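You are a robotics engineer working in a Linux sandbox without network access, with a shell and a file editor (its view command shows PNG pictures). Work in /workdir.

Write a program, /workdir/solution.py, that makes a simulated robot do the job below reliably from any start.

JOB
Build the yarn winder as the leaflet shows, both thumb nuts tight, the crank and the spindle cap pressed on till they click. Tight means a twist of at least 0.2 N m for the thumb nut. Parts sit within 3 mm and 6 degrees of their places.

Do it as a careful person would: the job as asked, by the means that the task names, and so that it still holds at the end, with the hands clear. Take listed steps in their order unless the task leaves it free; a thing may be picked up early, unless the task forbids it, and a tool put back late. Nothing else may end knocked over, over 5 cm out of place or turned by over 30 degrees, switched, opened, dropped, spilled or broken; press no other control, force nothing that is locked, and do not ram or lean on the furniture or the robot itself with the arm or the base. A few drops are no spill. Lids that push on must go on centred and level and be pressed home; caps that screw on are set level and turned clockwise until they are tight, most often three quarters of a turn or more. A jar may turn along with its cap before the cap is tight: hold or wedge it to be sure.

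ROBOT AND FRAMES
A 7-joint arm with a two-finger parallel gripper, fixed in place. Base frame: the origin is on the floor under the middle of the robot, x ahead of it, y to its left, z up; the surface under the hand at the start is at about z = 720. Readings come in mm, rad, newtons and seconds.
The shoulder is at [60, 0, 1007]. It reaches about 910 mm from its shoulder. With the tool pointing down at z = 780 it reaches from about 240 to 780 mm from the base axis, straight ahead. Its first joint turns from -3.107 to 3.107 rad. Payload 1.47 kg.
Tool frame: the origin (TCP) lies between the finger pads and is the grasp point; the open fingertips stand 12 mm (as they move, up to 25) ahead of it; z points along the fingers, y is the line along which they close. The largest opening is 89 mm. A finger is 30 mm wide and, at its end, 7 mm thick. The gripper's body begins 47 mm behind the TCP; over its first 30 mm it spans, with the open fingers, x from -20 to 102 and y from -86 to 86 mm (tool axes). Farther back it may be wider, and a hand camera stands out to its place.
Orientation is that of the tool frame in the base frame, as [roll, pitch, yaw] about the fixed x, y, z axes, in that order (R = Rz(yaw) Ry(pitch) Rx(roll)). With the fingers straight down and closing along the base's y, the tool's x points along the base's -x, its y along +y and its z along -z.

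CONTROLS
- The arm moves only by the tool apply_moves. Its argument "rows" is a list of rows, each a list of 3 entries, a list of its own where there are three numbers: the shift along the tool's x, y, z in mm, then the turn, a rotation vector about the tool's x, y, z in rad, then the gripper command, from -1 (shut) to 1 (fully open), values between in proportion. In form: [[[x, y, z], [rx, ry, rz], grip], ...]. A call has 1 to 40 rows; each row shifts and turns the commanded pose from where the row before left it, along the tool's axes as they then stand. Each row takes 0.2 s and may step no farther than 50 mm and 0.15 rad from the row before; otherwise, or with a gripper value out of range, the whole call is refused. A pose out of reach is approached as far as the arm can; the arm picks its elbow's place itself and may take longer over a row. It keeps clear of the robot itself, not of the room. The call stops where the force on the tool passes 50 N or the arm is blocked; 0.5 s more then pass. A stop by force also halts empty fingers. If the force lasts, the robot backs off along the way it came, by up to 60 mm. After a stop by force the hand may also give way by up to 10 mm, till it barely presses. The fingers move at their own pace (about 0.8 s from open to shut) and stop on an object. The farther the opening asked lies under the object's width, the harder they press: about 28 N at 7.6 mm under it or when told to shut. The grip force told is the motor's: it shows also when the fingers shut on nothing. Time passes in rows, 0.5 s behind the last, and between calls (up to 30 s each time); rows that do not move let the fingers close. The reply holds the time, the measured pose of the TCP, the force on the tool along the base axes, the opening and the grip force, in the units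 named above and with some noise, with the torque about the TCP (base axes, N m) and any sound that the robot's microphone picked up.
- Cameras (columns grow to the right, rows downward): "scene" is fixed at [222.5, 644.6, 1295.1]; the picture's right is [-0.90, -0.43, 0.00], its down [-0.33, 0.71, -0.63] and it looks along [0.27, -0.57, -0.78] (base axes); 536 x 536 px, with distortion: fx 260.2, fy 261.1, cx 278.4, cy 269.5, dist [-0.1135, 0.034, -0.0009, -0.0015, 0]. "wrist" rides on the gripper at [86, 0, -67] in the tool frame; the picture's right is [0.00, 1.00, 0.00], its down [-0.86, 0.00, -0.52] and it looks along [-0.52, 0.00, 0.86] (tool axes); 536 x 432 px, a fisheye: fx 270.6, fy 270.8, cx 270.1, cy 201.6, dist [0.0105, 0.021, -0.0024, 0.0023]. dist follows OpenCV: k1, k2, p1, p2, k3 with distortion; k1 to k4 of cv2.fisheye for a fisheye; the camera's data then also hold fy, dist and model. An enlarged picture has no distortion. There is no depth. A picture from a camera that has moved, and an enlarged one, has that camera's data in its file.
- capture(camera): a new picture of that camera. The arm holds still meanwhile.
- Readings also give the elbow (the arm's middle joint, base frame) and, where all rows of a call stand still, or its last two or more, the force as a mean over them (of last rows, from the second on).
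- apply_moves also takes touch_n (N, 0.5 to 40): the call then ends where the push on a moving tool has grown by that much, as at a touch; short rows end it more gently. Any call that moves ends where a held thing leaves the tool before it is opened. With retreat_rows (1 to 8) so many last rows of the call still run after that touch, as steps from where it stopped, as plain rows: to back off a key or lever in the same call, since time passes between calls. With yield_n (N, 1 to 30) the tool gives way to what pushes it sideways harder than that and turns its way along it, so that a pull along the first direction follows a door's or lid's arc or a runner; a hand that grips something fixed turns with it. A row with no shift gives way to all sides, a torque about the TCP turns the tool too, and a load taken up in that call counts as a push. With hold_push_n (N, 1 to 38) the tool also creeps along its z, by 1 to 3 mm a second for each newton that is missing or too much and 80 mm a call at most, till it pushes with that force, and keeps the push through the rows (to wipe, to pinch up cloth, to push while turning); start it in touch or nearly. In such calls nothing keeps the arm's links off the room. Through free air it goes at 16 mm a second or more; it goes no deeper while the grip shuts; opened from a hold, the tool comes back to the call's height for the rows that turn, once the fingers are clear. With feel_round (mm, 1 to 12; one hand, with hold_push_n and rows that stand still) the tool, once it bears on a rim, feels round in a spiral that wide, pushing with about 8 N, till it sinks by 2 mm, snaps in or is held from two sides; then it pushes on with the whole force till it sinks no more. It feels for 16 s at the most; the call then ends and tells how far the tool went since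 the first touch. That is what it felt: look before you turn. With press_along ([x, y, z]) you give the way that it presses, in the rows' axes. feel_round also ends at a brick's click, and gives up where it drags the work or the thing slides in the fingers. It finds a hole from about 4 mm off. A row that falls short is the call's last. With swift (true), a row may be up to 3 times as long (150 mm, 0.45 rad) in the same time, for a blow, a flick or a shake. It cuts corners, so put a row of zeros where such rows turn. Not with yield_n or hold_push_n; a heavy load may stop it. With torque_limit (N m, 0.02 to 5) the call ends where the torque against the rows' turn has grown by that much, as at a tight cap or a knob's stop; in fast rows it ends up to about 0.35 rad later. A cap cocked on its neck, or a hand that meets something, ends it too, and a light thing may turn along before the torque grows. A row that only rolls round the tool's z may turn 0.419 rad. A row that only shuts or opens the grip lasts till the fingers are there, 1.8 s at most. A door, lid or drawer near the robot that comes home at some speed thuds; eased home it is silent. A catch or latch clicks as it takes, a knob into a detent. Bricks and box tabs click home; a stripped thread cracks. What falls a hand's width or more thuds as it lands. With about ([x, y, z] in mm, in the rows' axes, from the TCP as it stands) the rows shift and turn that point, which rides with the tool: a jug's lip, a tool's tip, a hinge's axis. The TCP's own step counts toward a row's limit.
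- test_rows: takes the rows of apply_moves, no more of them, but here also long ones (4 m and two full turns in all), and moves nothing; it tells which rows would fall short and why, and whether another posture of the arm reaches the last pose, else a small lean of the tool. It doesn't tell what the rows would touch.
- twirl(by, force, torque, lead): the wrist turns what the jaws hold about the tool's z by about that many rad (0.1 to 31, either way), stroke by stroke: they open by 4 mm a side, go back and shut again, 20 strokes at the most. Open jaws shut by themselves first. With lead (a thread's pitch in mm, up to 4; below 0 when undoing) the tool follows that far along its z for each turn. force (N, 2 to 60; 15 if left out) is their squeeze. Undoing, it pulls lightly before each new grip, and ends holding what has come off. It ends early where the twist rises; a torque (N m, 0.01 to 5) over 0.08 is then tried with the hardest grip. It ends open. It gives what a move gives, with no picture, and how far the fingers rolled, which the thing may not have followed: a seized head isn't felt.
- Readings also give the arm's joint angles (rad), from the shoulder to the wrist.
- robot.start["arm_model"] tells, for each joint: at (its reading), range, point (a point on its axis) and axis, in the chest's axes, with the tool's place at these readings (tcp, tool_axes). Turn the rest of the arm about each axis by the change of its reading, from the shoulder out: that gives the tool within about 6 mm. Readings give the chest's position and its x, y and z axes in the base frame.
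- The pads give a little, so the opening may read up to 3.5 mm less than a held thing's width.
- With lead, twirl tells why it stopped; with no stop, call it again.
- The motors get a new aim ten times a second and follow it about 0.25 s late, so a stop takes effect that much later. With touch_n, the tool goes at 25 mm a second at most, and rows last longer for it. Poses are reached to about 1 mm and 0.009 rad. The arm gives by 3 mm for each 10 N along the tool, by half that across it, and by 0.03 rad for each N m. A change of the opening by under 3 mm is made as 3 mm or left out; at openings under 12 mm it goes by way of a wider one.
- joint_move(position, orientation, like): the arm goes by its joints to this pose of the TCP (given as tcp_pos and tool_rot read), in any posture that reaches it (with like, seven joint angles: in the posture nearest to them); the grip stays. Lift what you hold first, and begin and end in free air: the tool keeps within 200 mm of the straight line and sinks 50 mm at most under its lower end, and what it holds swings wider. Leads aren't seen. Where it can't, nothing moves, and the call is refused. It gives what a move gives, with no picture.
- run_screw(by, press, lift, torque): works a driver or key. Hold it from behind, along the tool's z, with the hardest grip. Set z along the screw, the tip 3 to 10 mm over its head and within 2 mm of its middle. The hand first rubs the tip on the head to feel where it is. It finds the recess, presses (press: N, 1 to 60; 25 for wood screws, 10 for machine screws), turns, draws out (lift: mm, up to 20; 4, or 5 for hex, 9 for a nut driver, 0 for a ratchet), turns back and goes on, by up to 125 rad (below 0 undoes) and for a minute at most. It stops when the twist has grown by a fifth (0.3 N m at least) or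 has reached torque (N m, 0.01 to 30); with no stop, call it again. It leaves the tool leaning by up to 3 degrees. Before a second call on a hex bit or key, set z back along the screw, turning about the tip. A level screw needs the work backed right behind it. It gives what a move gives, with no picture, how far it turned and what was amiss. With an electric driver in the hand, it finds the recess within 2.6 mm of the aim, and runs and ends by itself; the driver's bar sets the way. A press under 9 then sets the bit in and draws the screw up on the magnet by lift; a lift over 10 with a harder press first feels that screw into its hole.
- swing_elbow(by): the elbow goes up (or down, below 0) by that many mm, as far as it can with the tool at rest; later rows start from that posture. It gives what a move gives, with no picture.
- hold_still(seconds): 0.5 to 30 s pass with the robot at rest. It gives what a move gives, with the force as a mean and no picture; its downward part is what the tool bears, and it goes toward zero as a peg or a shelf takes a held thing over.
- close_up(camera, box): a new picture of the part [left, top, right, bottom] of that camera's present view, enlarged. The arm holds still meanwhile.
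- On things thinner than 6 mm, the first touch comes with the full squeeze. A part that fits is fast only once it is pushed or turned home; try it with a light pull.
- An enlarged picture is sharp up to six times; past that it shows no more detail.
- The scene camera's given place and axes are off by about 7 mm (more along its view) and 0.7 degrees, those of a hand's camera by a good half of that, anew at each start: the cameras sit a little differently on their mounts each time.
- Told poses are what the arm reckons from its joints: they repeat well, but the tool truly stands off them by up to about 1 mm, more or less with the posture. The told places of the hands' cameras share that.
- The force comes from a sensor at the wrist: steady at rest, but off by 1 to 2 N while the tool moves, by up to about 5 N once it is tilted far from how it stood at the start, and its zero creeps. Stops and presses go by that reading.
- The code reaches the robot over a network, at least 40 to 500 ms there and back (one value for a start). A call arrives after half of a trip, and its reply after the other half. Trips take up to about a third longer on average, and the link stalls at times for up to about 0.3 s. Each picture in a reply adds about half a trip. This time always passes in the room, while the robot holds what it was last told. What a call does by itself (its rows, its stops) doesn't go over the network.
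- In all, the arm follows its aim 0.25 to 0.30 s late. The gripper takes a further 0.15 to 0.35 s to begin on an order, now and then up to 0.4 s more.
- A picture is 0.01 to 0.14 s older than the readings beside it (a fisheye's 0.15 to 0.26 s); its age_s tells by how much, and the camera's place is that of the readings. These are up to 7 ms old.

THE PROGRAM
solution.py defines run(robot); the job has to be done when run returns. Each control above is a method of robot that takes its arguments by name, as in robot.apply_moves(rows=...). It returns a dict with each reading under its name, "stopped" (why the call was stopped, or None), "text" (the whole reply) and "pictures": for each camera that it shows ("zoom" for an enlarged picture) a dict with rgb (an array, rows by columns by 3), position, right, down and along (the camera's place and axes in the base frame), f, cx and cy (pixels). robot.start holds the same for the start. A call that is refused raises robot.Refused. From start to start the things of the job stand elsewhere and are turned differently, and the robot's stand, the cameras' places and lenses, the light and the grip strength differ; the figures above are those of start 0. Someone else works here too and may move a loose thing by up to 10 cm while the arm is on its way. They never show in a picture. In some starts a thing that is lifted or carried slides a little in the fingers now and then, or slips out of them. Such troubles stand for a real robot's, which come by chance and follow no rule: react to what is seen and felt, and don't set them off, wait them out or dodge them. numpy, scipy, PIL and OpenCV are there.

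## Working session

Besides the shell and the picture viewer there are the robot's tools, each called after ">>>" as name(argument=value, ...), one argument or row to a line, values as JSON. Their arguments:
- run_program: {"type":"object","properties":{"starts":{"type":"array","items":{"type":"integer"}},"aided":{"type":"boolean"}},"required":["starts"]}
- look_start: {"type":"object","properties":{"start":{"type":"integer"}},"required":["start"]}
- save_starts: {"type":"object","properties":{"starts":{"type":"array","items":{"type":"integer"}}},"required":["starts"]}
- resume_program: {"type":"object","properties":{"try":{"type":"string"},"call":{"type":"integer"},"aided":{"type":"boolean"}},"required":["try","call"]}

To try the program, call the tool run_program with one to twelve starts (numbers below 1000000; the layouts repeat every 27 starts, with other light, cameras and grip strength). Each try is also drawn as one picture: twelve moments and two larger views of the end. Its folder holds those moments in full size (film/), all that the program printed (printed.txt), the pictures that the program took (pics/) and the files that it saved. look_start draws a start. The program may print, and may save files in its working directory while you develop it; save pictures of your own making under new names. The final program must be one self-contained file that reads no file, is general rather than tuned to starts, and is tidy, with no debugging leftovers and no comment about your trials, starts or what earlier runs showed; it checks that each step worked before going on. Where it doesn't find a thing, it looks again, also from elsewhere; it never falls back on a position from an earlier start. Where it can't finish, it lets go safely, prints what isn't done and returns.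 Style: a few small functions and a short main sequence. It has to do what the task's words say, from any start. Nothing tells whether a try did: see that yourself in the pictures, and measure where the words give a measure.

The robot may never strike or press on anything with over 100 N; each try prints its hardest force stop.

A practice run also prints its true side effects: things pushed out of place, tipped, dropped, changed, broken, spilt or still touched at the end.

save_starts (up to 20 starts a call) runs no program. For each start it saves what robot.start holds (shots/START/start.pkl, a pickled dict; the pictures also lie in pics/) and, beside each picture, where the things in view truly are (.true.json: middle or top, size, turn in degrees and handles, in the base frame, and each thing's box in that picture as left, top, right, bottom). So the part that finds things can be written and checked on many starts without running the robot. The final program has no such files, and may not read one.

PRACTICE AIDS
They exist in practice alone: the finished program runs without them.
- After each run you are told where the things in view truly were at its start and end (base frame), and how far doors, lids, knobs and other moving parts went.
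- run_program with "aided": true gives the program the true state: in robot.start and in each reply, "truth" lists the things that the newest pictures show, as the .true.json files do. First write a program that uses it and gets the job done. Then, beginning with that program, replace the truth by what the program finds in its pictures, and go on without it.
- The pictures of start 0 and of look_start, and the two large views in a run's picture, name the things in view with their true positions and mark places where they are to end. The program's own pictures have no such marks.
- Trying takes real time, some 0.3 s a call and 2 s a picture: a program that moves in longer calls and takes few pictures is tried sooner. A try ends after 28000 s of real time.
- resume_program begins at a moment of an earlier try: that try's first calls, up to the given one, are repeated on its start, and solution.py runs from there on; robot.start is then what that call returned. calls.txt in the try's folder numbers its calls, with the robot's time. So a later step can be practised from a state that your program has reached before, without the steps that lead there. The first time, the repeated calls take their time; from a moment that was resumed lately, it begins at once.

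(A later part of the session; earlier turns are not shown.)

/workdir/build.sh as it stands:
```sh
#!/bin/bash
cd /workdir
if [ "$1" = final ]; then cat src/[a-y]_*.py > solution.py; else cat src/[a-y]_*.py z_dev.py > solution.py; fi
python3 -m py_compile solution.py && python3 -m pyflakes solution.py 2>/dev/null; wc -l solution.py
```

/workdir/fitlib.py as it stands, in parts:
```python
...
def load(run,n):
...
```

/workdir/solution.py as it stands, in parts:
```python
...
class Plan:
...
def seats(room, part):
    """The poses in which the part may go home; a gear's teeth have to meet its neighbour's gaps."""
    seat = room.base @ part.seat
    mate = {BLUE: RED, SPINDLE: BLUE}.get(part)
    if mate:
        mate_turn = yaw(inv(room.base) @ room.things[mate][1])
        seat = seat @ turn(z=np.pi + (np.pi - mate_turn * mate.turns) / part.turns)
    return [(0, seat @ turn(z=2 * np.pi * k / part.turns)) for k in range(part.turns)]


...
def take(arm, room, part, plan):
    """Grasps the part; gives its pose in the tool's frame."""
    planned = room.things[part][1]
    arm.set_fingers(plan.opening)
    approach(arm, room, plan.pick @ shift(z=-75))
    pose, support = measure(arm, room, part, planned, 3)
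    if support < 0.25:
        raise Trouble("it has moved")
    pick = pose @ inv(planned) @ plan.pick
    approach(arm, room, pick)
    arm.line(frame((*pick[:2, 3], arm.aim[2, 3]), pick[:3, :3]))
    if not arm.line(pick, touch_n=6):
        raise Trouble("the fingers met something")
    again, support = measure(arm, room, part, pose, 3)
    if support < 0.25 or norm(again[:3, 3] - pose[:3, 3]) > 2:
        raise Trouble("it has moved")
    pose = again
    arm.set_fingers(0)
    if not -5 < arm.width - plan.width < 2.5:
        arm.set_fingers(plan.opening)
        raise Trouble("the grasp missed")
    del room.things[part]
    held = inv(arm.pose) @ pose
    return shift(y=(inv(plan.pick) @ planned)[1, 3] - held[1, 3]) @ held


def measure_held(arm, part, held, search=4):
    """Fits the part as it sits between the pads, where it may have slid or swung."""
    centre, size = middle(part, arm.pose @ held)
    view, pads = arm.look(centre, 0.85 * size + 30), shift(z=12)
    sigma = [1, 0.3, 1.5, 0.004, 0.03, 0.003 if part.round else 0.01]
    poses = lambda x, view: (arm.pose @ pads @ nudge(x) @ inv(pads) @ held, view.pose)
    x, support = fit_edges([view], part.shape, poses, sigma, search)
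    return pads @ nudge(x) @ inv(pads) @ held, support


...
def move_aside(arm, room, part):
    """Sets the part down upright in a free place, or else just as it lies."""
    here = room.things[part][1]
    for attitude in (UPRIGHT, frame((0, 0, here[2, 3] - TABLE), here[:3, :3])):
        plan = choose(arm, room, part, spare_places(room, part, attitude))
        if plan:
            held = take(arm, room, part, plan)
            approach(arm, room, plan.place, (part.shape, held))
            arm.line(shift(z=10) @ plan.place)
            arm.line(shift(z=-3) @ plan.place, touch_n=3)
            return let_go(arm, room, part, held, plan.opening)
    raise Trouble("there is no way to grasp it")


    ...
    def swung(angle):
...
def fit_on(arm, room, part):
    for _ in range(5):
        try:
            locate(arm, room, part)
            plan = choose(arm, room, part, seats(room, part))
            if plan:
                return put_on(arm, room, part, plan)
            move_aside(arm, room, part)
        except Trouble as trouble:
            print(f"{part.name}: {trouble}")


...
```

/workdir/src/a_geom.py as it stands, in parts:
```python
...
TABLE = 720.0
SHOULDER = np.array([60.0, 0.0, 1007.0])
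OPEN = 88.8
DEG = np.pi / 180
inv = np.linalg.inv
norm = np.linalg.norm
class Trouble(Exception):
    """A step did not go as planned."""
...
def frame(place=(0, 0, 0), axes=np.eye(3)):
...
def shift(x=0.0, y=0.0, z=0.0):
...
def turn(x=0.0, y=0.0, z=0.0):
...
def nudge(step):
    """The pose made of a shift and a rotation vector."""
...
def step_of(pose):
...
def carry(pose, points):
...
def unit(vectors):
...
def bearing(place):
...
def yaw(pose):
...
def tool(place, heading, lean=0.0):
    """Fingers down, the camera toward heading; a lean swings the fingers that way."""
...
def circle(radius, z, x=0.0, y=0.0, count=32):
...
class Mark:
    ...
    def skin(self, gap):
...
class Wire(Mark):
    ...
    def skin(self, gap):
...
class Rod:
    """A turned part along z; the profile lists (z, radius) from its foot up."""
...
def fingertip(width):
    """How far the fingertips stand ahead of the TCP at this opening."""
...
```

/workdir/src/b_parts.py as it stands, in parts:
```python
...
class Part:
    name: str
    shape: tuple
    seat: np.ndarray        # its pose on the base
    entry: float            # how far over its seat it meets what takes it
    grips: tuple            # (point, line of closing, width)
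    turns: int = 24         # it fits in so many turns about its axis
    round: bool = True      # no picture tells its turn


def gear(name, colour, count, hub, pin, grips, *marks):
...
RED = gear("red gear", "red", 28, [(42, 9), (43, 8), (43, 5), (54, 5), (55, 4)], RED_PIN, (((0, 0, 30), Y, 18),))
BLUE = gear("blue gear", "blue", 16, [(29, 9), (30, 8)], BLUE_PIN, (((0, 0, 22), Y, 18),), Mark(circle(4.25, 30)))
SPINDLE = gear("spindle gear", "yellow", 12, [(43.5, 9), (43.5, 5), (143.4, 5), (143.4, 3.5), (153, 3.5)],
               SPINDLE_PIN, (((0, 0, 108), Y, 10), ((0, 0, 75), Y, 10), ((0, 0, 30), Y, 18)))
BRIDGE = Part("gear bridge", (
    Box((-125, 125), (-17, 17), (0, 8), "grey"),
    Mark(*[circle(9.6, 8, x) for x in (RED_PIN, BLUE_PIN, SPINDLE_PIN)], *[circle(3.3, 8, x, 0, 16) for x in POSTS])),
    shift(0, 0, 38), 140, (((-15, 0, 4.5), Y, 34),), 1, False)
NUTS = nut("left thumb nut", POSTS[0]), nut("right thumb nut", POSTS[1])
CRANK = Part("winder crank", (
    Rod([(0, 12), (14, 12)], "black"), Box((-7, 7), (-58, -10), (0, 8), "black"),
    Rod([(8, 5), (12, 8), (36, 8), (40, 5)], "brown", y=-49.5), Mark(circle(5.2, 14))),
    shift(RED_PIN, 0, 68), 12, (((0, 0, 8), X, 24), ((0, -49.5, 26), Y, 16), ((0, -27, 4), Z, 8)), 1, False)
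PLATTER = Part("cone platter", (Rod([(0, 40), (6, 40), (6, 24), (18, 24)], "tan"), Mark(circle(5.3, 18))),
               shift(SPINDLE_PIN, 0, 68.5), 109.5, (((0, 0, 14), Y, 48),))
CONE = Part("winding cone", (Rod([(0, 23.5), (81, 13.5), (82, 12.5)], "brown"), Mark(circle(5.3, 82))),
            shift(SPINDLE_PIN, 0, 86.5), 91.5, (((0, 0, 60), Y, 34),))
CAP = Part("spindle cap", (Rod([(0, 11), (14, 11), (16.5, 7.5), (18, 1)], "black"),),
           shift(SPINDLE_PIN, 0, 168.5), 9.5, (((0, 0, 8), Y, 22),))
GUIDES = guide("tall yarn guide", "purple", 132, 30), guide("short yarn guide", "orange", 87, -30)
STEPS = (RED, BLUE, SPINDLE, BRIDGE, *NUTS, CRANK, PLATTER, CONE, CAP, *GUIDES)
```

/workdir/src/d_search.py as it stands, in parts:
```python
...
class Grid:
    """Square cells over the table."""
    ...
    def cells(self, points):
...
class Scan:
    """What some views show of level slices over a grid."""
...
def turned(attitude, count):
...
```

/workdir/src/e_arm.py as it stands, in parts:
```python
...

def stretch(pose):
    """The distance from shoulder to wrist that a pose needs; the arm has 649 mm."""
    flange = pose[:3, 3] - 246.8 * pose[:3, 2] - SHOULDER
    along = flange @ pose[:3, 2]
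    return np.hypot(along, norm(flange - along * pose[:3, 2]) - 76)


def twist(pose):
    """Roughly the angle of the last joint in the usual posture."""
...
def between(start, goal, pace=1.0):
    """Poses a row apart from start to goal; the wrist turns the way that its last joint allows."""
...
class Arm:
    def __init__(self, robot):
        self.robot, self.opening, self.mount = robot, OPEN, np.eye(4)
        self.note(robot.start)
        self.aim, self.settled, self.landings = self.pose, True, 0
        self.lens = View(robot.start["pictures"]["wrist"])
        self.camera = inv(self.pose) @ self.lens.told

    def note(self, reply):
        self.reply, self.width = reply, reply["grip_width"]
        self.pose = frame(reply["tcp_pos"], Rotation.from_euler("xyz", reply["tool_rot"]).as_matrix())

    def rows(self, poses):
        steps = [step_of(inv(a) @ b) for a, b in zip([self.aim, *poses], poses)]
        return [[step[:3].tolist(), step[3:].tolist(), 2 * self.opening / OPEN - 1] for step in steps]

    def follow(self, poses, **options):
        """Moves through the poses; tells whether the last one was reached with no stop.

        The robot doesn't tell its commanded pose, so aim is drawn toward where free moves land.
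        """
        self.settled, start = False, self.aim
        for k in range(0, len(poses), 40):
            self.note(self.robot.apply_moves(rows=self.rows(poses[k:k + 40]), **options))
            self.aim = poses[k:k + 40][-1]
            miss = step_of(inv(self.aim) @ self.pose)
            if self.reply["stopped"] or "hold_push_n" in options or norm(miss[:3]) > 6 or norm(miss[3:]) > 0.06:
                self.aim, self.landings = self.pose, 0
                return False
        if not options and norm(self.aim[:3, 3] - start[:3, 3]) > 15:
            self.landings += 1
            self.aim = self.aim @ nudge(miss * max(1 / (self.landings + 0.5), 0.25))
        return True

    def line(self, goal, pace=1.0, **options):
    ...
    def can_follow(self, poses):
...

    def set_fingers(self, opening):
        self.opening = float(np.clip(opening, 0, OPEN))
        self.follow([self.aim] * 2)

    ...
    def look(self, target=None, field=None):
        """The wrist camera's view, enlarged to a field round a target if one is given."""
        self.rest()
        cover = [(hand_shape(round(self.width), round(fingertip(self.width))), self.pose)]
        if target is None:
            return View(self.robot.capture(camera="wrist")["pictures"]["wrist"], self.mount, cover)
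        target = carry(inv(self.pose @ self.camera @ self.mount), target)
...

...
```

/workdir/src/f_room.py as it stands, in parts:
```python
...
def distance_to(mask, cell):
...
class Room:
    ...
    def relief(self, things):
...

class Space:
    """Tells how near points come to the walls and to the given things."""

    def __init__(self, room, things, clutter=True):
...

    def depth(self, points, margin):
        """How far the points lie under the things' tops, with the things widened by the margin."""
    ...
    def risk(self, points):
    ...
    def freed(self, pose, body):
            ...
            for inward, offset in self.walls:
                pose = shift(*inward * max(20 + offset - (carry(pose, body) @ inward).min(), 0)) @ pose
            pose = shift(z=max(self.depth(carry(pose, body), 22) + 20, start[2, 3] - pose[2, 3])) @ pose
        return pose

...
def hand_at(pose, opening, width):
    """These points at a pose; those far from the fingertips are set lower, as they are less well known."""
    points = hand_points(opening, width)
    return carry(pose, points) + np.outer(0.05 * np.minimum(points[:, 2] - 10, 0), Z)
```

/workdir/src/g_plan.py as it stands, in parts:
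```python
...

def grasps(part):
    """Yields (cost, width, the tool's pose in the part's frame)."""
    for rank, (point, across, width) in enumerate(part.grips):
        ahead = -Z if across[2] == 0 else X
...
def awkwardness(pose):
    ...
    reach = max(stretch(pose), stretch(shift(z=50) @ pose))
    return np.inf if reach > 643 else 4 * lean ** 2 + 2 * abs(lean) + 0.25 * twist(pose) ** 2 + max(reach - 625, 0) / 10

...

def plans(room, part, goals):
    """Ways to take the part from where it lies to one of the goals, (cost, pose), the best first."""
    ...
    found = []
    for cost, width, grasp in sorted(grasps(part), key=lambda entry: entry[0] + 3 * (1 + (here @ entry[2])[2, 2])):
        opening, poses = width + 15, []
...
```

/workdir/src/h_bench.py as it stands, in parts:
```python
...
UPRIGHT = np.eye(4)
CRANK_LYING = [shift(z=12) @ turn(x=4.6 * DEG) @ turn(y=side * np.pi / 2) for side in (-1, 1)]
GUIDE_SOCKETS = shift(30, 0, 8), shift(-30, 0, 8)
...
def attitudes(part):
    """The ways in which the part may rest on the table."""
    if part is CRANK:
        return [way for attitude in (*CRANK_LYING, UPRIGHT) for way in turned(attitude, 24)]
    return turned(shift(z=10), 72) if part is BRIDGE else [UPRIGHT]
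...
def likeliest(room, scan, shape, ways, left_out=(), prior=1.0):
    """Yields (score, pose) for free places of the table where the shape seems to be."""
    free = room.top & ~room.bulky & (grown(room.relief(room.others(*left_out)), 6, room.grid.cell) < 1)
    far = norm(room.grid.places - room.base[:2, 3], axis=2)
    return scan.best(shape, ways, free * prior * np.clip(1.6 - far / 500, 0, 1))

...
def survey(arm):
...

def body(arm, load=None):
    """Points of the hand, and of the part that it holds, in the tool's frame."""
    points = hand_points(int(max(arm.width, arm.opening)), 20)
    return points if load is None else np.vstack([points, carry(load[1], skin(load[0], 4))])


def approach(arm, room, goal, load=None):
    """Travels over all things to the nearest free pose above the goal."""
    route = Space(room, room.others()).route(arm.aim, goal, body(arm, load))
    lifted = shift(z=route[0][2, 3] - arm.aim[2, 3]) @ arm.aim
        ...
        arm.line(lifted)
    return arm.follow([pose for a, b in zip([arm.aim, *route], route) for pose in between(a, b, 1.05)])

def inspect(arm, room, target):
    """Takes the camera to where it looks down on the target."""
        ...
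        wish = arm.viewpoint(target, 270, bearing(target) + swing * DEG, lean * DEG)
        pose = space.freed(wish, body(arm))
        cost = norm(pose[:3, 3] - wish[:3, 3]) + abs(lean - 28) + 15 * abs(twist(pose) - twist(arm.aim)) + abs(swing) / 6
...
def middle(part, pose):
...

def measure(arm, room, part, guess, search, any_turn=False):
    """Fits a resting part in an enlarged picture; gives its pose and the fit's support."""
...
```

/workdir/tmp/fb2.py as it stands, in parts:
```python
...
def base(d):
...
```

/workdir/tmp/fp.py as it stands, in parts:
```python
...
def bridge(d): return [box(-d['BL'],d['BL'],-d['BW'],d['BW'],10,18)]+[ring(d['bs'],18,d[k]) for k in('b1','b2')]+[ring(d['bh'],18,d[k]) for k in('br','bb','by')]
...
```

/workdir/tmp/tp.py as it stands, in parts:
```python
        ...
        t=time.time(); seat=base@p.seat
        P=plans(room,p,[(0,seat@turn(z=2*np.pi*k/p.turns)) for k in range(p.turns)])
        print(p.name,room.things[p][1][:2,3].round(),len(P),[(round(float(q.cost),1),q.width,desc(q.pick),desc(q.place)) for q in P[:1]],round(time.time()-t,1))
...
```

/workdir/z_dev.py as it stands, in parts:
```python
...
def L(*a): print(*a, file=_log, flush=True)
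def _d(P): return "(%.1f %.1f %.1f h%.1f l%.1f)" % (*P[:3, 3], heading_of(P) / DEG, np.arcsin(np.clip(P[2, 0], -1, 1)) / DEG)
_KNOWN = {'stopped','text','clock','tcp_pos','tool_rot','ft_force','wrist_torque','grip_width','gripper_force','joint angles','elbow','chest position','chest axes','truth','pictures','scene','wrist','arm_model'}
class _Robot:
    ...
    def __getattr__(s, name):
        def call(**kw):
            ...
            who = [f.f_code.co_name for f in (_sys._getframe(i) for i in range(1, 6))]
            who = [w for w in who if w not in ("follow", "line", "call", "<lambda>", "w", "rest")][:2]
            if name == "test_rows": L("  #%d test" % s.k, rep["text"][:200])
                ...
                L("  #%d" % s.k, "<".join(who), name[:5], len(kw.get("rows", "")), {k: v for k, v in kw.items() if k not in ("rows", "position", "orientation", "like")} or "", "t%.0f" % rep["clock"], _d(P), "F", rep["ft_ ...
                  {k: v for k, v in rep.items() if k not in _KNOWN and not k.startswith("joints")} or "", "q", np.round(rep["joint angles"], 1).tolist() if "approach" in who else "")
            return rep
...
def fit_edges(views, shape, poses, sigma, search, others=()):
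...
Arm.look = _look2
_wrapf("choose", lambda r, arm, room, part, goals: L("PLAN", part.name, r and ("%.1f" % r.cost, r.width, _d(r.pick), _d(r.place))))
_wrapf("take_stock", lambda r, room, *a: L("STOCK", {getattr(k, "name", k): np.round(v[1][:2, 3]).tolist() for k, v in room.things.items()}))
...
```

View /workdir/tmp/a.png

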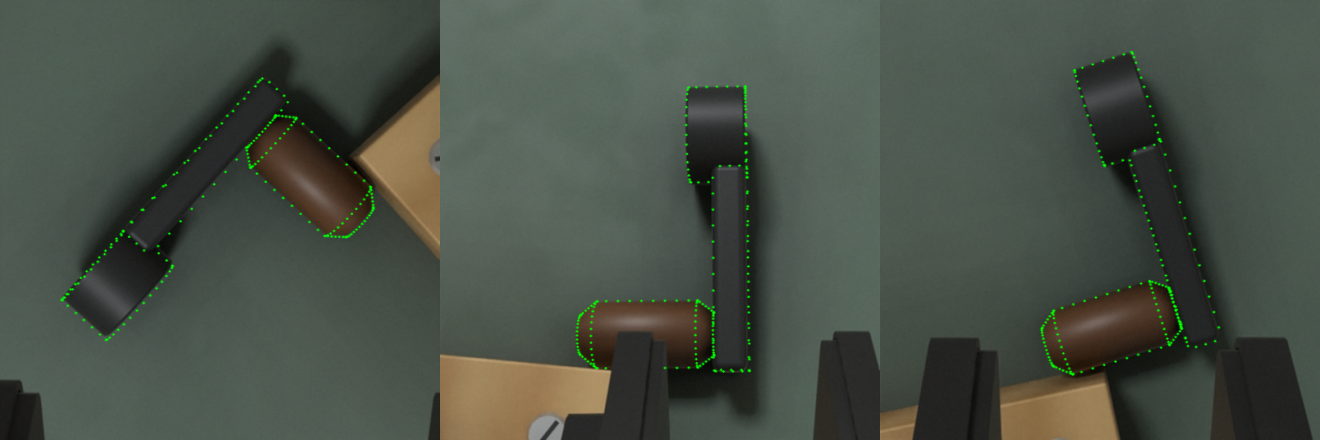

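```bash
cd /workdir; cp -r src tmp/src_v1; python3 - <<'E'
import re
def sub(f, a, b, n=1):
    s = open(f).read(); assert s.count(a) >= 1, (f, a); open(f, 'w').write(s.replace(a, b) if n == 0 else s.replace(a, b, n))
# parts
f='src/b_parts.py'
sub(f, '''    round: bool = True      # no picture tells its turn
''', '''    round: bool = True      # no picture tells its turn
    spare_grips: tuple = ()  # good for moving it about, not for fitting it
''')
sub(f, '''(((0, 0, 8), X, 24), ((0, -49.5, 26), Y, 16), ((0, -27, 4), Z, 8)), 1, False)''', '''(((0, 0, 8), X, 24),), 1, False,
    (((0, -49.5, 26), Y, 16), ((0, 0, 7), Z, 14)))''')
sub(f, '''(Rod([(0, 11), (14, 11), (16.5, 7.5), (18, 1)], "black"),),
           shift''', '''(Rod([(0, 11), (14, 11)], "black"),), shift''')
# arm
f='src/e_arm.py'
sub(f, '''def stretch(pose):
    """The distance from shoulder to wrist that a pose needs; the arm has 649 mm."""
    flange = pose[:3, 3] - 246.8 * pose[:3, 2] - SHOULDER
    along = flange @ pose[:3, 2]
    return np.hypot(along, norm(flange - along * pose[:3, 2]) - 76)
''', '''UPPER_ARM, FOREARM = 297.7, 351.2


class Slipped(Trouble):
    """The part has left the fingers."""


def wrist_for(pose):
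    flange = pose[:3, 3] - 246.8 * pose[:3, 2]
    inward = SHOULDER - flange
    return flange + 76 * unit(inward - (inward @ pose[:3, 2]) * pose[:3, 2])


def stretch(pose):
    """The distance from shoulder to wrist that a pose needs."""
    return norm(wrist_for(pose) - SHOULDER)


def elbow_for(pose):
    """The highest place that the elbow can take at this pose."""
    way, far = unit(wrist_for(pose) - SHOULDER), stretch(pose)
    along = min((UPPER_ARM ** 2 - FOREARM ** 2 + far ** 2) / (2 * far), UPPER_ARM)
    return SHOULDER + along * way + np.sqrt(UPPER_ARM ** 2 - along ** 2) * unit(Z - way[2] * way)


def forearm_at(pose):
    """Points round the wrist and the forearm, with the elbow up."""
    ball = np.vstack([circle(72 * np.cos(angle), -72 * np.sin(angle), count=16)[0] for angle in (0, 0.6, 1.2)])
    return (np.linspace(wrist_for(pose), elbow_for(pose), 16)[:12, None] + ball).reshape(-1, 3)
''')
sub(f, '''        self.robot, self.opening, self.mount = robot, OPEN, np.eye(4)
''', '''        self.robot, self.opening, self.mount = robot, OPEN, np.eye(4)
        self.part, self.held, self.part_width = None, None, 0.0     # the part in the hand, and its pose there
''')
sub(f, '''.as_matrix())

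    def rows''', '''.as_matrix())

    def check_hold(self):
        if self.part and self.width < max(self.part_width - 6, self.part_width / 2):
            raise Slipped("it slipped from the fingers")

    def rows''')
sub(f, '''            if self.reply["stopped"] or "hold_push_n" in options or norm(miss[:3]) > 6 or norm(miss[3:]) > 0.06:
                self.aim, self.landings = self.pose, 0
                return False
        if not options and norm(self.aim[:3, 3] - start[:3, 3]) > 15:''', '''            if self.reply["stopped"] or "hold_push_n" in options or norm(miss[:3]) > 6 or norm(miss[3:]) > 0.06:
                self.aim, self.landings = self.pose, 0
                self.check_hold()
                return False
        self.check_hold()
        if not options and norm(step_of(inv(start) @ self.aim) * (1, 1, 1, 30, 30, 30)) > 15:''')
sub(f, '''    def set_fingers(self''', '''    def raise_elbow(self):
        sag = elbow_for(self.pose)[2] - self.reply["elbow"][2]
        if sag > 40:
            self.note(self.robot.swing_elbow(by=float(sag)))
            self.settled = False

    def push(self, force, poses=(), **options):
        """Bears straight down with this force, at rest or through the poses."""
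        self.follow(poses or [self.aim] * 10, hold_push_n=force, press_along=(-self.aim[2, :3]).tolist(), **options)

    def set_fingers(self''')
sub(f, '''        if target is None:
''', '''        if target is None:
''')
# room
f='src/f_room.py'
sub(f, '''                pose = shift(*inward * max(20 + offset - (carry(pose, body) @ inward).min(), 0)) @ pose
            pose = shift(z=max(self.depth(carry(pose, body), 22) + 20, start[2, 3] - pose[2, 3])) @ pose
''', '''                pose = shift(*inward * max(20 + offset - (with_arm(pose, body) @ inward).min(), 0)) @ pose
            pose = shift(z=max(self.depth(with_arm(pose, body), 22) + 20, start[2, 3] - pose[2, 3])) @ pose
''')
sub(f, '''class Space:''', '''def with_arm(pose, body):
    return np.vstack([carry(pose, body), forearm_at(pose)])


class Space:''')
sub(f, '''    return carry(pose, points) + np.outer(0.05 * np.minimum(points[:, 2] - 10, 0), Z)''',
 '''    return np.vstack([carry(pose, points) + np.outer(0.05 * np.minimum(points[:, 2] - 10, 0), Z), forearm_at(pose)])''')
# plan
f='src/g_plan.py'
sub(f, 'def grasps(part):', 'def grasps(part, grips):')
sub(f, 'in enumerate(part.grips):', 'in enumerate(grips):')
sub(f, '''    return np.inf if reach > 643 else 4 * lean ** 2 + 2 * abs(lean) + 0.25 * twist(pose) ** 2 + max(reach - 625, 0) / 10''',
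'''    leaning = 4 * lean ** 2 + 2 * abs(lean) + 3 * max(-lean, 0) + 3 * (lean * np.sin(twist(pose))) ** 2
    return np.inf if reach > 643 else leaning + 0.25 * twist(pose) ** 2 + max(reach - 625, 0) / 10''')
sub(f, 'def plans(room, part, goals):', 'def plans(room, part, grips, goals):')
sub(f, 'sorted(grasps(part), key', 'sorted(grasps(part, grips), key')
# bench
f='src/h_bench.py'
sub(f, '''turn(x=4.6 * DEG) @ turn(y=side * np.pi / 2)''', '''turn(x=4.2 * DEG) @ turn(y=side * 92 * DEG)''')
sub(f, '''turned(attitude, 24)]''', '''turned(attitude, 36)]''')
sub(f, '''    far = norm(room.grid.places - room.base[:2, 3], axis=2)
    return scan.best(shape, ways, free * prior * np.clip(1.6 - far / 500, 0, 1))''', '''    far = norm(scan.grid.places - room.base[:2, 3], axis=2)
    return scan.best(shape, ways, free[room.grid.cells(scan.grid.places)] * prior * np.clip(1.6 - far / 500, 0, 1))''')
sub(f, '''def body(arm, load=None):''', '''def body(arm):''')
sub(f, '''    return points if load is None else np.vstack([points, carry(load[1], skin(load[0], 4))])''', '''    return np.vstack([points, carry(arm.held, skin(arm.part.shape, 4))]) if arm.part else points''')
sub(f, 'def approach(arm, room, goal, load=None):', 'def approach(arm, room, goal):')
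sub(f, 'body(arm, load))', 'body(arm))')
sub(f, '''    return arm.follow([pose for a, b in zip([arm.aim, *route], route) for pose in between(a, b, 1.05)])''',
'''    arrived = arm.follow([pose for a, b in zip([arm.aim, *route], route) for pose in between(a, b, 1.05)])
    arm.raise_elbow()
    return arrived''')
s=open(f).read(); i=s.index('def measure(arm'); 
s=s[:i]+'''def fit_resting(view, part, guess, search, others):
    """Fits the place and the turn of a part that rests on something."""
    def poses(x, view):
        return frame(guess[:3, 3] + x[:3], (turn(z=x[3]) @ guess)[:3, :3]), view.pose
    x, support = fit_edges([view], part.shape, poses, [5, 5, 0.1, 0 if part.round else 0.1], search, others)
    return poses(x, view)[0], support


def measure(arm, room, part, guess, search, any_turn=False):
    """Fits a resting part in an enlarged picture; gives its pose and the fit's support."""
    centre, size = middle(part, guess)
    view, turns = arm.look(centre, 0.85 * size + 30), [0]
    if any_turn and not part.round:
        turns = (0, np.pi) if part is BRIDGE else np.arange(3) * 2 * np.pi / 3 / part.turns if part.turns > 2 else [0]
    fits = [fit_resting(view, part, guess @ turn(z=angle), search, room.others(part)) for angle in turns]
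    best = max(fits, key=lambda fit: fit[1])
    return max(best, fit_resting(view, part, best[0], search, room.others(part)), key=lambda fit: fit[1])


def locate(arm, room, part):
    """Looks for the part near where it was last seen, and measures it."""
    last = room.things[part][1]
    inspect(arm, room, middle(part, last)[0])
    scan = Scan([arm.look()], Grid(last[:3, 3], 280))
    near = norm(scan.grid.places - last[:2, 3], axis=2)
    if part in GUIDES:
        guesses = [(1, last)]
    else:
        guesses = likeliest(room, scan, part.shape, attitudes(part), (part, "rest") if part is BRIDGE else (part,),
                            np.clip(1 - near / 600, 0, 1) * (near < 150))
    for _, guess in islice(guesses, 2):
        pose, support = measure(arm, room, part, guess, 7, True)
        if support > 0.3:
            room.things[part] = part.shape, pose
            return
    raise Trouble("it is not where it was")
'''
open(f,'w').write(s)
E
cat > src/i_job.py <<'E'


# ---------------------------------------------------------------- handling parts

def seats(room, part):
    """The poses in which the part may go home; a gear's teeth have to meet its neighbour's gaps."""
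    seat = room.base @ part.seat
    mate = {BLUE: RED, SPINDLE: BLUE}.get(part)
    if mate:
        mate_turn = yaw(inv(room.base) @ room.things[mate][1])
        seat = seat @ turn(z=np.pi + (np.pi - mate_turn * mate.turns) / part.turns)
    return [(0, seat @ turn(z=2 * np.pi * k / part.turns)) for k in range(part.turns)]


def spare_places(room, part, attitude):
    """Poses on free stretches of the table, well within reach; a lying part should point along the arm."""
    taken = ~room.top | (np.maximum(room.relief(room.others(part)), room.clutter) > 1)
    reach = norm(room.grid.places - SHOULDER[:2], axis=2)
    merit = np.minimum(distance_to(taken, room.grid.cell), 80) - abs(reach - 560) / 8
    merit -= norm(room.grid.places - room.base[:2, 3], axis=2) / 20 + 100 * (distance_to(taken, room.grid.cell) < 48)
    places = []
    for _ in range(4):
        cell = np.unravel_index(merit.argmax(), merit.shape)
        spot = room.grid.places[cell]
        for way in turned(attitude, 24):
            askew = abs(carry(turn(z=-bearing(spot)), way[:3, 2])[1])
            places.append((4 * askew - merit[cell] / 20, shift(*spot - middle(part, way)[0][:2], TABLE) @ way))
        merit[norm(room.grid.places - spot, axis=2) < 60] = -np.inf
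    lowest = min(cost for cost, _ in places)
    return [(cost - lowest, pose) for cost, pose in places]


def choose(arm, room, part, grips, goals):
    """The best plan that the arm can follow, or None."""
    for plan in plans(room, part, grips, goals):
        over = [shift(z=60) @ plan.pick, plan.pick, shift(z=80) @ plan.pick, shift(z=part.entry + 30) @ plan.place, plan.place]
        if arm.can_follow([pose for a, b in zip([arm.aim, *over], over) for pose in between(a, b, 4)]):
            return plan
    return None


def hover(arm, room, pose):
    """Takes the tool straight over the pose."""
    approach(arm, room, pose)
    arm.line(frame((*pose[:2, 3], arm.aim[2, 3]), pose[:3, :3]))


def take(arm, room, part, plan):
    """Grasps the part, looking at it again on the way down and before closing."""
    planned = room.things[part][1]
    arm.set_fingers(plan.opening)
    approach(arm, room, plan.pick @ shift(z=-75))
    pose, support = measure(arm, room, part, planned, 3)
    if support < 0.25:
        raise Trouble("it has moved")
    pick = pose @ inv(planned) @ plan.pick
    hover(arm, room, pick)
    if not arm.line(pick, 1 / 12, touch_n=6):
        raise Trouble("the fingers met something")
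    again, support = measure(arm, room, part, pose, 3)
    if support < 0.25 or norm(again[:3, 3] - pose[:3, 3]) > 2:
        raise Trouble("it has moved")
    arm.set_fingers(0)
    if not -5 < arm.width - plan.width < 2.5:
        arm.set_fingers(plan.opening)
        raise Trouble("the grasp missed")
    del room.things[part]
    held = inv(arm.pose) @ again
    arm.part, arm.part_width = part, arm.width
    arm.held = shift(y=(inv(plan.pick) @ planned)[1, 3] - held[1, 3]) @ held


def measure_held(arm, search=4):
    """Fits the part as it sits between the pads, where it may have slid or swung."""
    centre, size = middle(arm.part, arm.pose @ arm.held)
    view, pads = arm.look(centre, 0.85 * size + 30), shift(z=12)
    sigma = [1, 0.3, 1.5, 0.004, 0.03, 0.003 if arm.part.round else 0.01]
    poses = lambda x, view: (arm.pose @ pads @ nudge(x) @ inv(pads) @ arm.held, view.pose)
    x, support = fit_edges([view], arm.part.shape, poses, sigma, search)
    arm.held = pads @ nudge(x) @ inv(pads) @ arm.held


def sighted(arm, room, part, seat):
    """The seat as the camera sees it from here, by the thing that takes the part."""
    host = {CRANK: RED, PLATTER: SPINDLE, CONE: SPINDLE, CAP: SPINDLE}.get(part, "base")
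    shape, pose = room.things[host]
    view = arm.look(carry(seat, (0, 0, part.entry if part is not BRIDGE else 0)), 130)
    others = [*room.others(host), (part.shape, arm.pose @ arm.held)]
    x, support = fit_edges([view], shape, lambda x, view: (shift(*x) @ pose, view.pose), [0.7, 0.7, 0.3], 0, others)
    if host != "base":
        x[:2] += (pose - room.base @ host.seat)[:2, 3]
    return shift(*x[:2]) @ seat if support > 0.3 else seat


def let_go(arm, room):
    room.things[arm.part] = arm.part.shape, arm.pose @ arm.held
    arm.part = None
    arm.set_fingers(arm.width + 15)


def gap_over(arm, seat):
    return (arm.pose @ arm.held)[2, 3] - seat[2, 3]


def lower(arm, seat, force):
    """Lowers the held part slowly till it bears, at most a little past its seat."""
    arm.line(shift(z=-gap_over(arm, seat) - 3) @ arm.aim, 1 / 16, touch_n=force)


def move_aside(arm, room, part):
    """Sets the part down upright in a free place, or else just as it lies."""
    here = room.things[part][1]
    for attitude in (UPRIGHT, frame((0, 0, here[2, 3] - TABLE), here[:3, :3])):
        plan = choose(arm, room, part, part.grips + part.spare_grips, spare_places(room, part, attitude))
        if plan:
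            place = plan.place @ inv(plan.pick) @ here
            take(arm, room, part, plan)
            approach(arm, room, plan.place)
            measure_held(arm)
            hover(arm, room, place @ inv(arm.held))
            lower(arm, place, 4)
            return let_go(arm, room)
    raise Trouble("there is no way to grasp it")


def slide_on(arm, seat, proud, force):
    """Takes the held part down till it stands no more than proud over its seat, feeling for the way."""
    for _ in range(5):
        lower(arm, seat, 8)
        print(arm.part.name, "gap", round(gap_over(arm, seat), 2), (inv(seat) @ arm.pose @ arm.held)[:2, 3])
        if gap_over(arm, seat) > proud + 1:
            measure_held(arm)
        if gap_over(arm, seat) < proud + 1:
            return
        arm.push(force, feel_round=3)
        print("  felt", round(gap_over(arm, seat), 2), (inv(seat) @ arm.pose @ arm.held)[:2, 3])
        if gap_over(arm, seat) < proud + 1:
            return
    raise Trouble("it does not go on")


def nut_grasp(seat, heading, lean):
    """The fingers round a nut, with their lowest corners 4 mm over the bridge."""
    return tool(carry(seat, (0, 0, 10)), heading, lean) @ shift(z=6 - 16 * np.tan(lean) - fingertip(26))


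def nut_stroke(room, part, seat):
    """The longest clockwise sweep of the hand round the nut that is free, as poses."""
    space, best = Space(room, room.others(part, BRIDGE, RED, "base") + [(RED.shape[1:2], room.things[RED][1])]), []
    for lean in (0, 10 * DEG, 15 * DEG):
        sweep = []
        for heading in bearing(seat[:3, 3]) + np.arange(2.8, -2.8, -0.1):
            pose = nut_grasp(seat, heading, lean)
            sweep = [*sweep, pose] if space.risk(hand_at(pose, 36, 26)) <= 1 else []
            best = max(best, sweep, key=len)
        if len(best) > 8:
            break
    spare = max(len(best) - 21, 0) // 2
    return best[spare:len(best) - spare]


def screw_down(arm, room, part, seat):
    sweep = nut_stroke(room, part, seat)
    print("sweep", len(sweep), _d(sweep[0]), _d(sweep[-1]))
    arm.set_fingers(36)
    hover(arm, room, sweep[len(sweep) // 2])
    arm.line(sweep[len(sweep) // 2], 1 / 12, touch_n=6)
    arm.follow(sweep[len(sweep) // 2::-1])
    for k in range(60):
        arm.set_fingers(0)
        through = arm.follow([shift(z=-0.8 * i / len(sweep)) @ pose for i, pose in enumerate(sweep)], torque_limit=0.15)
        if not through or arm.width < 20:
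            break
        arm.set_fingers(36)
        arm.follow(sweep[::-1])
    print("strokes", k, arm.width, arm.reply["stopped"], arm.reply["wrist_torque"])
    arm.set_fingers(36)
    arm.line(sweep[len(sweep) // 2]); arm.follow(sweep[len(sweep) // 2::-1])
    arm.note(arm.robot.hold_still(seconds=1)); print(arm.reply["wrist_torque"])
    arm.set_fingers(0)
    for pose in sweep[:9 if part is NUTS[1] else 14]:
        arm.line(pose, 0.3); print(arm.reply["wrist_torque"][2], arm.width, end=" | ")
    print()
    arm.set_fingers(36)


def put_on(arm, room, part, plan):
    seat = plan.place @ inv(plan.pick) @ room.things[part][1]
    take(arm, room, part, plan)
    approach(arm, room, shift(z=part.entry + 12) @ seat @ inv(arm.held))
    measure_held(arm)
    seat = sighted(arm, room, part, seat)
    hover(arm, room, shift(z=part.entry + 12) @ seat @ inv(arm.held))
    slide_on(arm, seat, 6.6 * (part in NUTS), 30 if part in (CRANK, CAP) else 15 if part in GUIDES else 10)
    let_go(arm, room)
    approach(arm, room, arm.aim)
    if part in NUTS:
        screw_down(arm, room, part, seat)
        approach(arm, room, arm.aim)
    pose, support = measure(arm, room, part, seat, 0)
    room.things[part] = part.shape, pose


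def fit_on(arm, room, part):
    for _ in range(5):
        try:
            locate(arm, room, part)
            plan = choose(arm, room, part, part.grips, seats(room, part))
            if plan:
                return put_on(arm, room, part, plan)
            move_aside(arm, room, part)
        except Trouble as trouble:
            print(f"{part.name}: {trouble}")
            if arm.part:
                let_go(arm, room)
                approach(arm, room, arm.aim)
                return


def run(robot):
    arm = Arm(robot)
    room = survey(arm)
    for part in STEPS:
        fit_on(arm, room, part)
E
python3 - <<'E'
s=open('/workdir/z_dev.py').read()
s=s.replace('lambda r, arm, room, part, goals:','lambda r, arm, room, part, *a:')
s=s.replace('''{k: v for k, v in rep.items() if k not in _KNOWN and not k.startswith("joints")} or "", "q", np.round(rep["joint angles"], 1).tolist() if "approach" in who else "")''','''{k: v for k, v in rep.items() if k not in _KNOWN and not k.startswith(("joints", "hardest", "mean force"))} or "", ("q", np.round(rep["joint angles"], 1).tolist(), round(rep["elbow"][2])) if "approach" in who else "")
                if "hold_push_n" in kw: L("TEXT", repr(rep["text"]))''')
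s=s.replace('"follow", "line",','"follow", "line", "set_fingers", "push",')
open('/workdir/z_dev.py','w').write(s)
E
sed -i 's/P=plans(room,p,\[/P=plans(room,p,p.grips,[/' tmp/tp.py; ./build.sh; python3 tmp/tp.py
```

```text
1327 solution.py
7.119101524353027 [(array([ 0.88, -0.48,  0.  ]), np.float64(-404.9310405294068)), (array([ 0., -1.,  0.]), np.float64(-933.8922832265996)), (array([-0.66, -0.75,  0.  ]), np.float64(-1037.914984389673)), (array([-0.71,  0.71,  0.  ]), np.float64(-440.2422338510115))]
red gear [402. 323.] 8 [(1.0, 18, '(402 323 763 h64 l0)', '(406 464 788 h58 l0)')] 0.6
blue gear [290. 553.] 8 [(1.5, 18, '(293 560 761 h67 l0)', '(457 425 786 h68 l0)')] 0.6
spindle gear [664. 315.] 8 [(0.0, 10, '(664 315 841 h30 l0)', '(484 387 866 h45 l-0)')] 0.3
gear bridge [220. 347.] 8 [(3.0, 34, '(235 329 753 h-50 l0)', '(425 445 781 h135 l0)')] 0.2
left thumb nut [254. 497.] 8 [(0.6, 26, '(254 497 749 h75 l0)', '(364 507 795 h60 l0)')] 0.7
right thumb nut [504. 491.] 8 [(6.4, 26, '(514 497 752 h-150 l0)', '(523 340 798 h105 l0)')] 1.0
winder crank [360. 625.] 0 [] 0.1
cone platter [470. 173.] 4 [(11.5, 48, '(467 171 757 h30 l40)', '(480 387 825 h0 l40)')] 1.2
winding cone [584. 429.] 8 [(0.0, 34, '(584 429 792 h60 l0)', '(484 387 879 h45 l-0)')] 0.4
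spindle cap [694. 185.] 8 [(0.6, 22, '(694 185 747 h15 l0)', '(484 387 915 h45 l-0)')] 0.6
tall yarn guide [615. 107.] 8 [(0.6, 5, '(615 107 863 h102 l0)', '(575 339 861 h45 l-0)')] 0.1
short yarn guide [556.  95.] 8 [(0.6, 5, '(556 95 818 h-78 l0)', '(533 296 816 h45 l-0)')] 0.1
6.330760955810547 [(array([ 0., -1.,  0.]), np.float64(-790.2338828638095)), (array([-0.71, -0.71,  0.  ]), np.float64(-1045.0392446357948)), (array([-0.71,  0.71,  0.  ]), np.float64(-646.6648554740095)), (array([ 0.83, -0.56,  0.  ]), np.float64(-261.92730628649576))]
red gear [365. 323.] 8 [(1.0, 18, '(365 323 763 h51 l0)', '(548 321 788 h32 l0)')] 0.5
blue gear [493. 427.] 8 [(1.9, 18, '(490 435 761 h113 l0)', '(601 279 786 h45 l-0)')] 0.7
spindle gear [855. 139.] 8 [(4.3, 10, '(849 139 839 h-0 l30)', '(619 242 864 h15 l30)')] 0.4
gear bridge [445. 109.] 8 [(3.3, 34, '(431 127 753 h130 l0)', '(567 301 781 h135 l-0)')] 0.2
left thumb nut [617. 445.] 8 [(4.8, 26, '(615 438 749 h-105 l0)', '(511 369 795 h45 l-0)')] 0.7
right thumb nut [641. 365.] 8 [(3.0, 26, '(639 364 749 h30 l10)', '(661 204 795 h90 l10)')] 0.9
winder crank [479. 221.] 0 [] 0.1
cone platter [633.  55.] 4 [(11.0, 48, '(630 55 757 h-0 l40)', '(622 243 825 h0 l40)')] 1.1
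winding cone [799. 223.] 8 [(2.4, 34, '(795 222 792 h15 l20)', '(622 241 878 h30 l20)')] 0.2
spindle cap [805.  61.] 8 [(2.7, 22, '(802 61 749 h-0 l10)', '(622 242 918 h30 l10)')] 0.4
tall yarn guide [672. -49.] 8 [(0.4, 5, '(672 -49 863 h-48 l0)', '(716 195 861 h45 l-0)')] 0.1
short yarn guide [627. -89.] 8 [(0.2, 5, '(627 -89 818 h-48 l0)', '(674 152 816 h45 l-0)')] 0.1
```

>>> run_program(
  starts=[0],
)

```text
start 0: the program ran to its end; ended at 1290 s after 1206 calls; force stops 0; side effects: none; picture: runs/018_start0/film.png
truly, at the start (base frame, mm): red gear middle [400.0, 322.0, 747.0], turned -25.0 degrees; blue gear middle [290.0, 551.0, 735.0], turned -170.0 degrees; spindle gear middle [664.0, 314.0, 796.0], turned 104.0 degrees; gear bridge middle [222.0, 347.0, 734.0], turned -51.0 degrees; cone platter middle [467.0, 171.0, 729.0], turned -134.0 degrees; winding cone middle [585.0, 429.0, 761.0], turned -2.0 degrees; tall yarn guide middle [614.0, 106.0, 794.0], turned 13.0 degrees; short yarn guide middle [556.0, 92.0, 772.0], turned 13.0 degrees; thumb nut middle [253.0, 495.0, 727.0], turned 48.0 degrees; thumb nut middle [503.0, 490.0, 727.0], turned 111.0 degrees; winder crank middle [364.0, 592.0, 730.0], turned -57.0 degrees; spindle cap middle [691.0, 183.0, 729.0], turned -101.0 degrees; guide block middle [585.0, 99.0, 732.0], turned -77.0 degrees; bridge rest middle [222.0, 347.0, 725.0], turned -51.0 degrees
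truly, at the end (base frame, mm): red gear middle [406.0, 463.0, 772.0], turned 45.0 degrees; blue gear middle [454.0, 416.0, 760.0], turned 180.0 degrees; spindle gear middle [484.0, 386.0, 821.0], turned 136.0 degrees; gear bridge middle [442.0, 428.0, 762.0], turned -45.0 degrees; cone platter middle [420.0, 275.0, 729.0], turned -163.0 degrees; winding cone middle [585.0, 429.0, 761.0], turned -2.0 degrees; tall yarn guide middle [614.0, 106.0, 794.0], turned 13.0 degrees; short yarn guide middle [556.0, 92.0, 772.0], turned 13.0 degrees; thumb nut middle [364.0, 506.0, 773.0], turned 8.0 degrees; thumb nut middle [520.0, 350.0, 775.0], turned 93.0 degrees; winder crank middle [592.0, 210.0, 730.0], turned -87.0 degrees; spindle cap middle [691.0, 183.0, 729.0], turned -101.0 degrees; guide block middle [585.0, 99.0, 732.0], turned -77.0 degrees
red gear gap -0.16 [ 0.21 -0.09]
blue gear gap 0.06 [0.35 0.33]
spindle gear gap -0.55 [ 0.21 -0.12]
gear bridge gap 0.23 [0.36 0.03]
left thumb nut gap 6.29 [-0.05  0.2 ]
sweep 22 (364.1 506.3 794.9 h122.0 l0.0) (364.1 506.3 794.9 h1.7 l0.0)
strokes 18 25.2 stopped in row 4: the torque grew by the amount asked; the commanded pose is now the measured one [-0.02, -0.06, -0.03]
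[-0.01, -0.06, -0.01]
-0.01 25.2 | 0.23 25.2 | 0.29 25.6 | 0.21 25.6 | 0.21 26.0 | 0.11 25.6 | -0.01 25.6 | 0.23 25.2 | 0.25 25.6 | 0.16 26.0 | 0.12 26.0 | 0.08 25.6 | 0.18 25.2 | 0.36 25.6 | 
right thumb nut gap 5.76 [-0.33  0.3 ]
sweep 6 (525.7 352.8 798.4 h-162.2 l15.0) (525.8 349.8 798.4 h169.1 l15.0)
strokes 52 25.2 stopped in row 3: the torque grew by the amount asked; the commanded pose is now the measured one [-0.17, -0.2, 0.06]
[-0.09, -0.17, 0.04]
0.03 25.2 | 0.07 25.2 | 0.05 25.2 | 0.07 25.2 | 0.07 25.2 | 0.07 25.2 | 
cone platter: it slipped from the fingers
winding cone: there is no way to grasp it
winding cone: there is no way to grasp it
winding cone: there is no way to grasp it
winding cone: there is no way to grasp it
winding cone: there is no way to grasp it
spindle cap: there is no way to grasp it
spindle cap: there is no way to grasp it
spindle cap: there is no way to grasp it
spindle cap: there is no way to grasp it
spindle cap: there is no way to grasp it
tall yarn guide: there is no way to grasp it
tall yarn guide: there is no way to grasp it
tall yarn guide: there is no way to grasp it
tall yarn guide: there is no way to grasp it
tall yarn guide: there is no way to grasp it
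short yarn guide: there is no way to grasp it
short yarn guide: there is no way to grasp it
short yarn guide: there is no way to grasp it
short yarn guide: there is no way to grasp it
short yarn guide: there is no way to grasp it
```

```bash
cd /workdir/runs/018_start0; grep -n "PLAN" log.txt | grep -v None | tail -9| cut -c1-150; grep "sighted" log.txt | cut -c1-70; awk '/PLAN winder/{f=1} f' log.txt | grep -v " test \|approach\|hover" | cut -c1-260 | head -42
```

```text
113:PLAN gear bridge ('2.3', 34, '(207.7 366.3 752.9 h128.5 l0.0)', '(425.7 445.1 781.0 h135.0 l0.0)')
141:PLAN left thumb nut ('0.6', 26, '(253.1 495.9 748.8 h75.0 l0.0)', '(364.2 506.6 794.9 h60.0 l0.0)')
269:PLAN right thumb nut ('4.9', 26, '(506.6 494.6 750.0 h45.0 l10.0)', '(518.6 355.5 796.0 h105.0 l10.0)')
529:PLAN winder crank ('4.0', 14, '(354.8 616.3 750.7 h140.4 l4.2)', '(595.7 233.5 750.7 h110.4 l4.2)')
554:PLAN winder crank ('4.1', 14, '(595.3 235.3 750.7 h111.0 l4.2)', '(595.5 233.5 750.7 h111.0 l4.2)')
579:PLAN winder crank ('4.1', 14, '(595.7 234.8 750.7 h110.8 l4.2)', '(595.6 233.5 750.7 h110.8 l4.2)')
604:PLAN winder crank ('4.1', 14, '(595.6 234.4 750.7 h110.4 l4.2)', '(595.7 233.5 750.7 h110.4 l4.2)')
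629:PLAN winder crank ('4.1', 14, '(595.5 234.1 750.7 h110.2 l4.2)', '(595.8 233.4 750.7 h110.2 l4.2)')
652:PLAN cone platter ('11.1', 48, '(464.2 169.7 756.8 h30.0 l40.0)', '(480.5 386.1 825.4 h15.0 l40.0)')
  fit17 sighted base [ 0.05 -0.28  0.01] sup 0.82 [442.03 428.53 720.0
  fit29 sighted base [-0.18 -0.34 -0.04] sup 0.83 [441.8  428.47 720.0
  fit41 sighted base [-0.17 -0.07 -0.08] sup 0.76 [441.82 428.74 719.9
  fit52 sighted base [ 0.02  0.02 -0.  ] sup 0.64 [442.   428.83 720.0
  fit62 sighted base [-0.14 -0.29 -0.1 ] sup 0.67 [441.85 428.52 719.9
  fit72 sighted base [ 0.17 -0.09  0.05] sup 0.80 [442.15 428.72 720.1
PLAN winder crank None
PLAN winder crank None
PLAN winder crank ('4.0', 14, '(354.8 616.3 750.7 h140.4 l4.2)', '(595.7 233.5 750.7 h110.4 l4.2)')
  #536 take<move_aside apply 2  t979 (390.4 580.9 900.4 h153.0 l28.2) F [-1.2, 2.1, 0.9] T [-0.3, -0.22, 0.1] w 29.2   
  fit77 fit_resting winder crank [ 0.22 -0.63 -1.45 -1.8 ] sup 0.66 [358.79 622.51 732.  ]
  fit78 fit_resting winder crank [ 0.   -0.   -1.54  0.04] sup 0.65 [358.79 622.5  732.  ]
  #542 take<move_aside apply 13 {'touch_n': 6} t990 (354.7 615.9 749.9 h140.2 l4.3) F [-0.4, 0.5, 0.9] T [-0.07, -0.06, -0.01] w 29.2   
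  fit79 fit_resting winder crank [ 0.74 -0.08  2.08  0.46] sup 0.55 [359.52 622.43 732.  ]
  fit80 fit_resting winder crank [-0.01  0.01  2.67 -0.02] sup 0.55 [359.52 622.44 732.01]
  #545 take<move_aside apply 2  t993 (354.5 615.9 750.4 h140.2 l4.2) F [-0.3, 0.5, 1.9] T [-0.04, -0.11, -0.01] w 14.0   
  fit81 measure_held winder crank [ 0.32  0.21  0.66  0.43 -7.79  6.69] sup 0.51 [602.49 236.99 751.93]
  #552 lower<move_aside apply 10 {'touch_n': 4} t1005 (595.2 234.2 755.1 h110.6 l4.7) F [-0.4, 0.5, 1.1] T [-0.08, -0.06, -0.01] w 14.0 stopped in row 10: the force on the tool changed by as much as was asked; the commanded pose now lies on the row's line, as 
  #553 let_go<move_aside apply 2  t1006 (595.3 234.2 755.1 h110.6 l4.7) F [-0.4, 0.5, 1.0] T [-0.09, -0.07, -0.01] w 28.8   
  fit82 fit_resting winder crank [-0.47 -0.45 -3.7  19.57] sup 0.69 [601.98 239.3  732.  ]
  fit83 fit_resting winder crank [-0.    0.   -3.63  0.02] sup 0.69 [601.98 239.3  731.99]
PLAN winder crank None
PLAN winder crank None
PLAN winder crank ('4.1', 14, '(595.3 235.3 750.7 h111.0 l4.2)', '(595.5 233.5 750.7 h111.0 l4.2)')
  #560 take<move_aside apply 2  t1014 (587.4 180.3 904.1 h81.5 l27.9) F [-0.3, 1.1, 1.5] T [-0.24, -0.04, -0.02] w 28.8   
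  fit84 fit_resting winder crank [ 0.14 -0.41 -1.08  2.1 ] sup 0.69 [602.12 238.88 731.99]
  fit85 fit_resting winder crank [ 0.    0.   -1.12 -0.06] sup 0.68 [602.12 238.89 731.99]
  #566 take<move_aside apply 12 {'touch_n': 6} t1023 (595.3 235.0 750.5 h111.0 l3.9) F [-0.5, 0.5, 1.3] T [-0.09, -0.08, 0.0] w 28.8   
  fit86 fit_resting winder crank [ 0.05 -0.55 -5.47  0.76] sup 0.54 [602.17 238.33 731.99]
  fit87 fit_resting winder crank [ 0.01 -0.   -4.85 -0.11] sup 0.54 [602.18 238.33 731.98]
  #569 take<move_aside apply 2  t1026 (595.4 235.0 751.0 h111.0 l3.9) F [-0.9, 0.1, 3.5] T [-0.05, -0.03, -0.01] w 14.0   
  fit88 measure_held winder crank [-0.01 -0.    0.2  -0.3  -3.75 -2.89] sup 0.59 [602.59 237.48 752.29]
  #576 lower<move_aside apply 10 {'touch_n': 4} t1035 (595.6 234.7 750.9 h111.0 l3.9) F [-0.3, 0.4, 1.7] T [-0.05, -0.05, -0.01] w 14.0 stopped in row 10: the force on the tool changed by as much as was asked; the commanded pose now lies on the row's line, as 
  #577 let_go<move_aside apply 2  t1036 (595.6 234.7 750.9 h111.0 l3.9) F [-0.4, 0.3, 1.4] T [-0.06, -0.06, -0.01] w 28.8   
  fit89 fit_resting winder crank [-0.16 -1.31 -3.11 15.94] sup 0.68 [602.33 238.77 732.  ]
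  fit90 fit_resting winder crank [-0.   -0.   -3.33 -0.03] sup 0.68 [602.33 238.77 731.99]
PLAN winder crank None
PLAN winder crank None
PLAN winder crank ('4.1', 14, '(595.7 234.8 750.7 h110.8 l4.2)', '(595.6 233.5 750.7 h110.8 l4.2)')
  #584 take<move_aside apply 2  t1044 (588.2 179.8 900.0 h81.0 l27.9) F [-0.8, 1.4, 1.5] T [-0.28, -0.09, -0.07] w 28.8   
  fit91 fit_resting winder crank [ 0.21 -0.08 -2.18  0.78] sup 0.63 [602.54 238.7  731.99]
  fit92 fit_resting winder crank [ 0.01 -0.01 -2.48 -0.03] sup 0.64 [602.55 238.68 731.99]
  #590 take<move_aside apply 12 {'touch_n': 6} t1053 (595.3 235.0 750.0 h110.8 l4.4) F [-0.6, 0.4, 1.4] T [-0.07, -0.1, 0.0] w 28.8   
  fit93 fit_resting winder crank [ 0.26 -0.99 -6.53  2.55] sup 0.54 [602.81 237.7  731.99]
  fit94 fit_resting winder crank [ 0.   -0.   -6.79 -0.01] sup 0.54 [602.81 237.69 731.98]
  #593 take<move_aside apply 2  t1056 (595.4 235.0 750.7 h110.8 l4.4) F [-0.6, 0.2, 1.9] T [-0.06, -0.08, 0.0] w 14.0   
  fit95 measure_held winder crank [-0.13  0.29  0.33 -0.38 -1.68  6.32] sup 0.56 [602.92 236.46 752.45]
  #600 lower<move_aside apply 10 {'touch_n': 4} t1064 (594.8 234.7 750.7 h110.8 l4.4) F [-0.6, 0.3, 1.6] T [-0.06, -0.09, -0.01] w 14.0 stopped in row 10: the force on the tool changed by as much as was asked; the commanded pose now lies on the row's line, as 
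```

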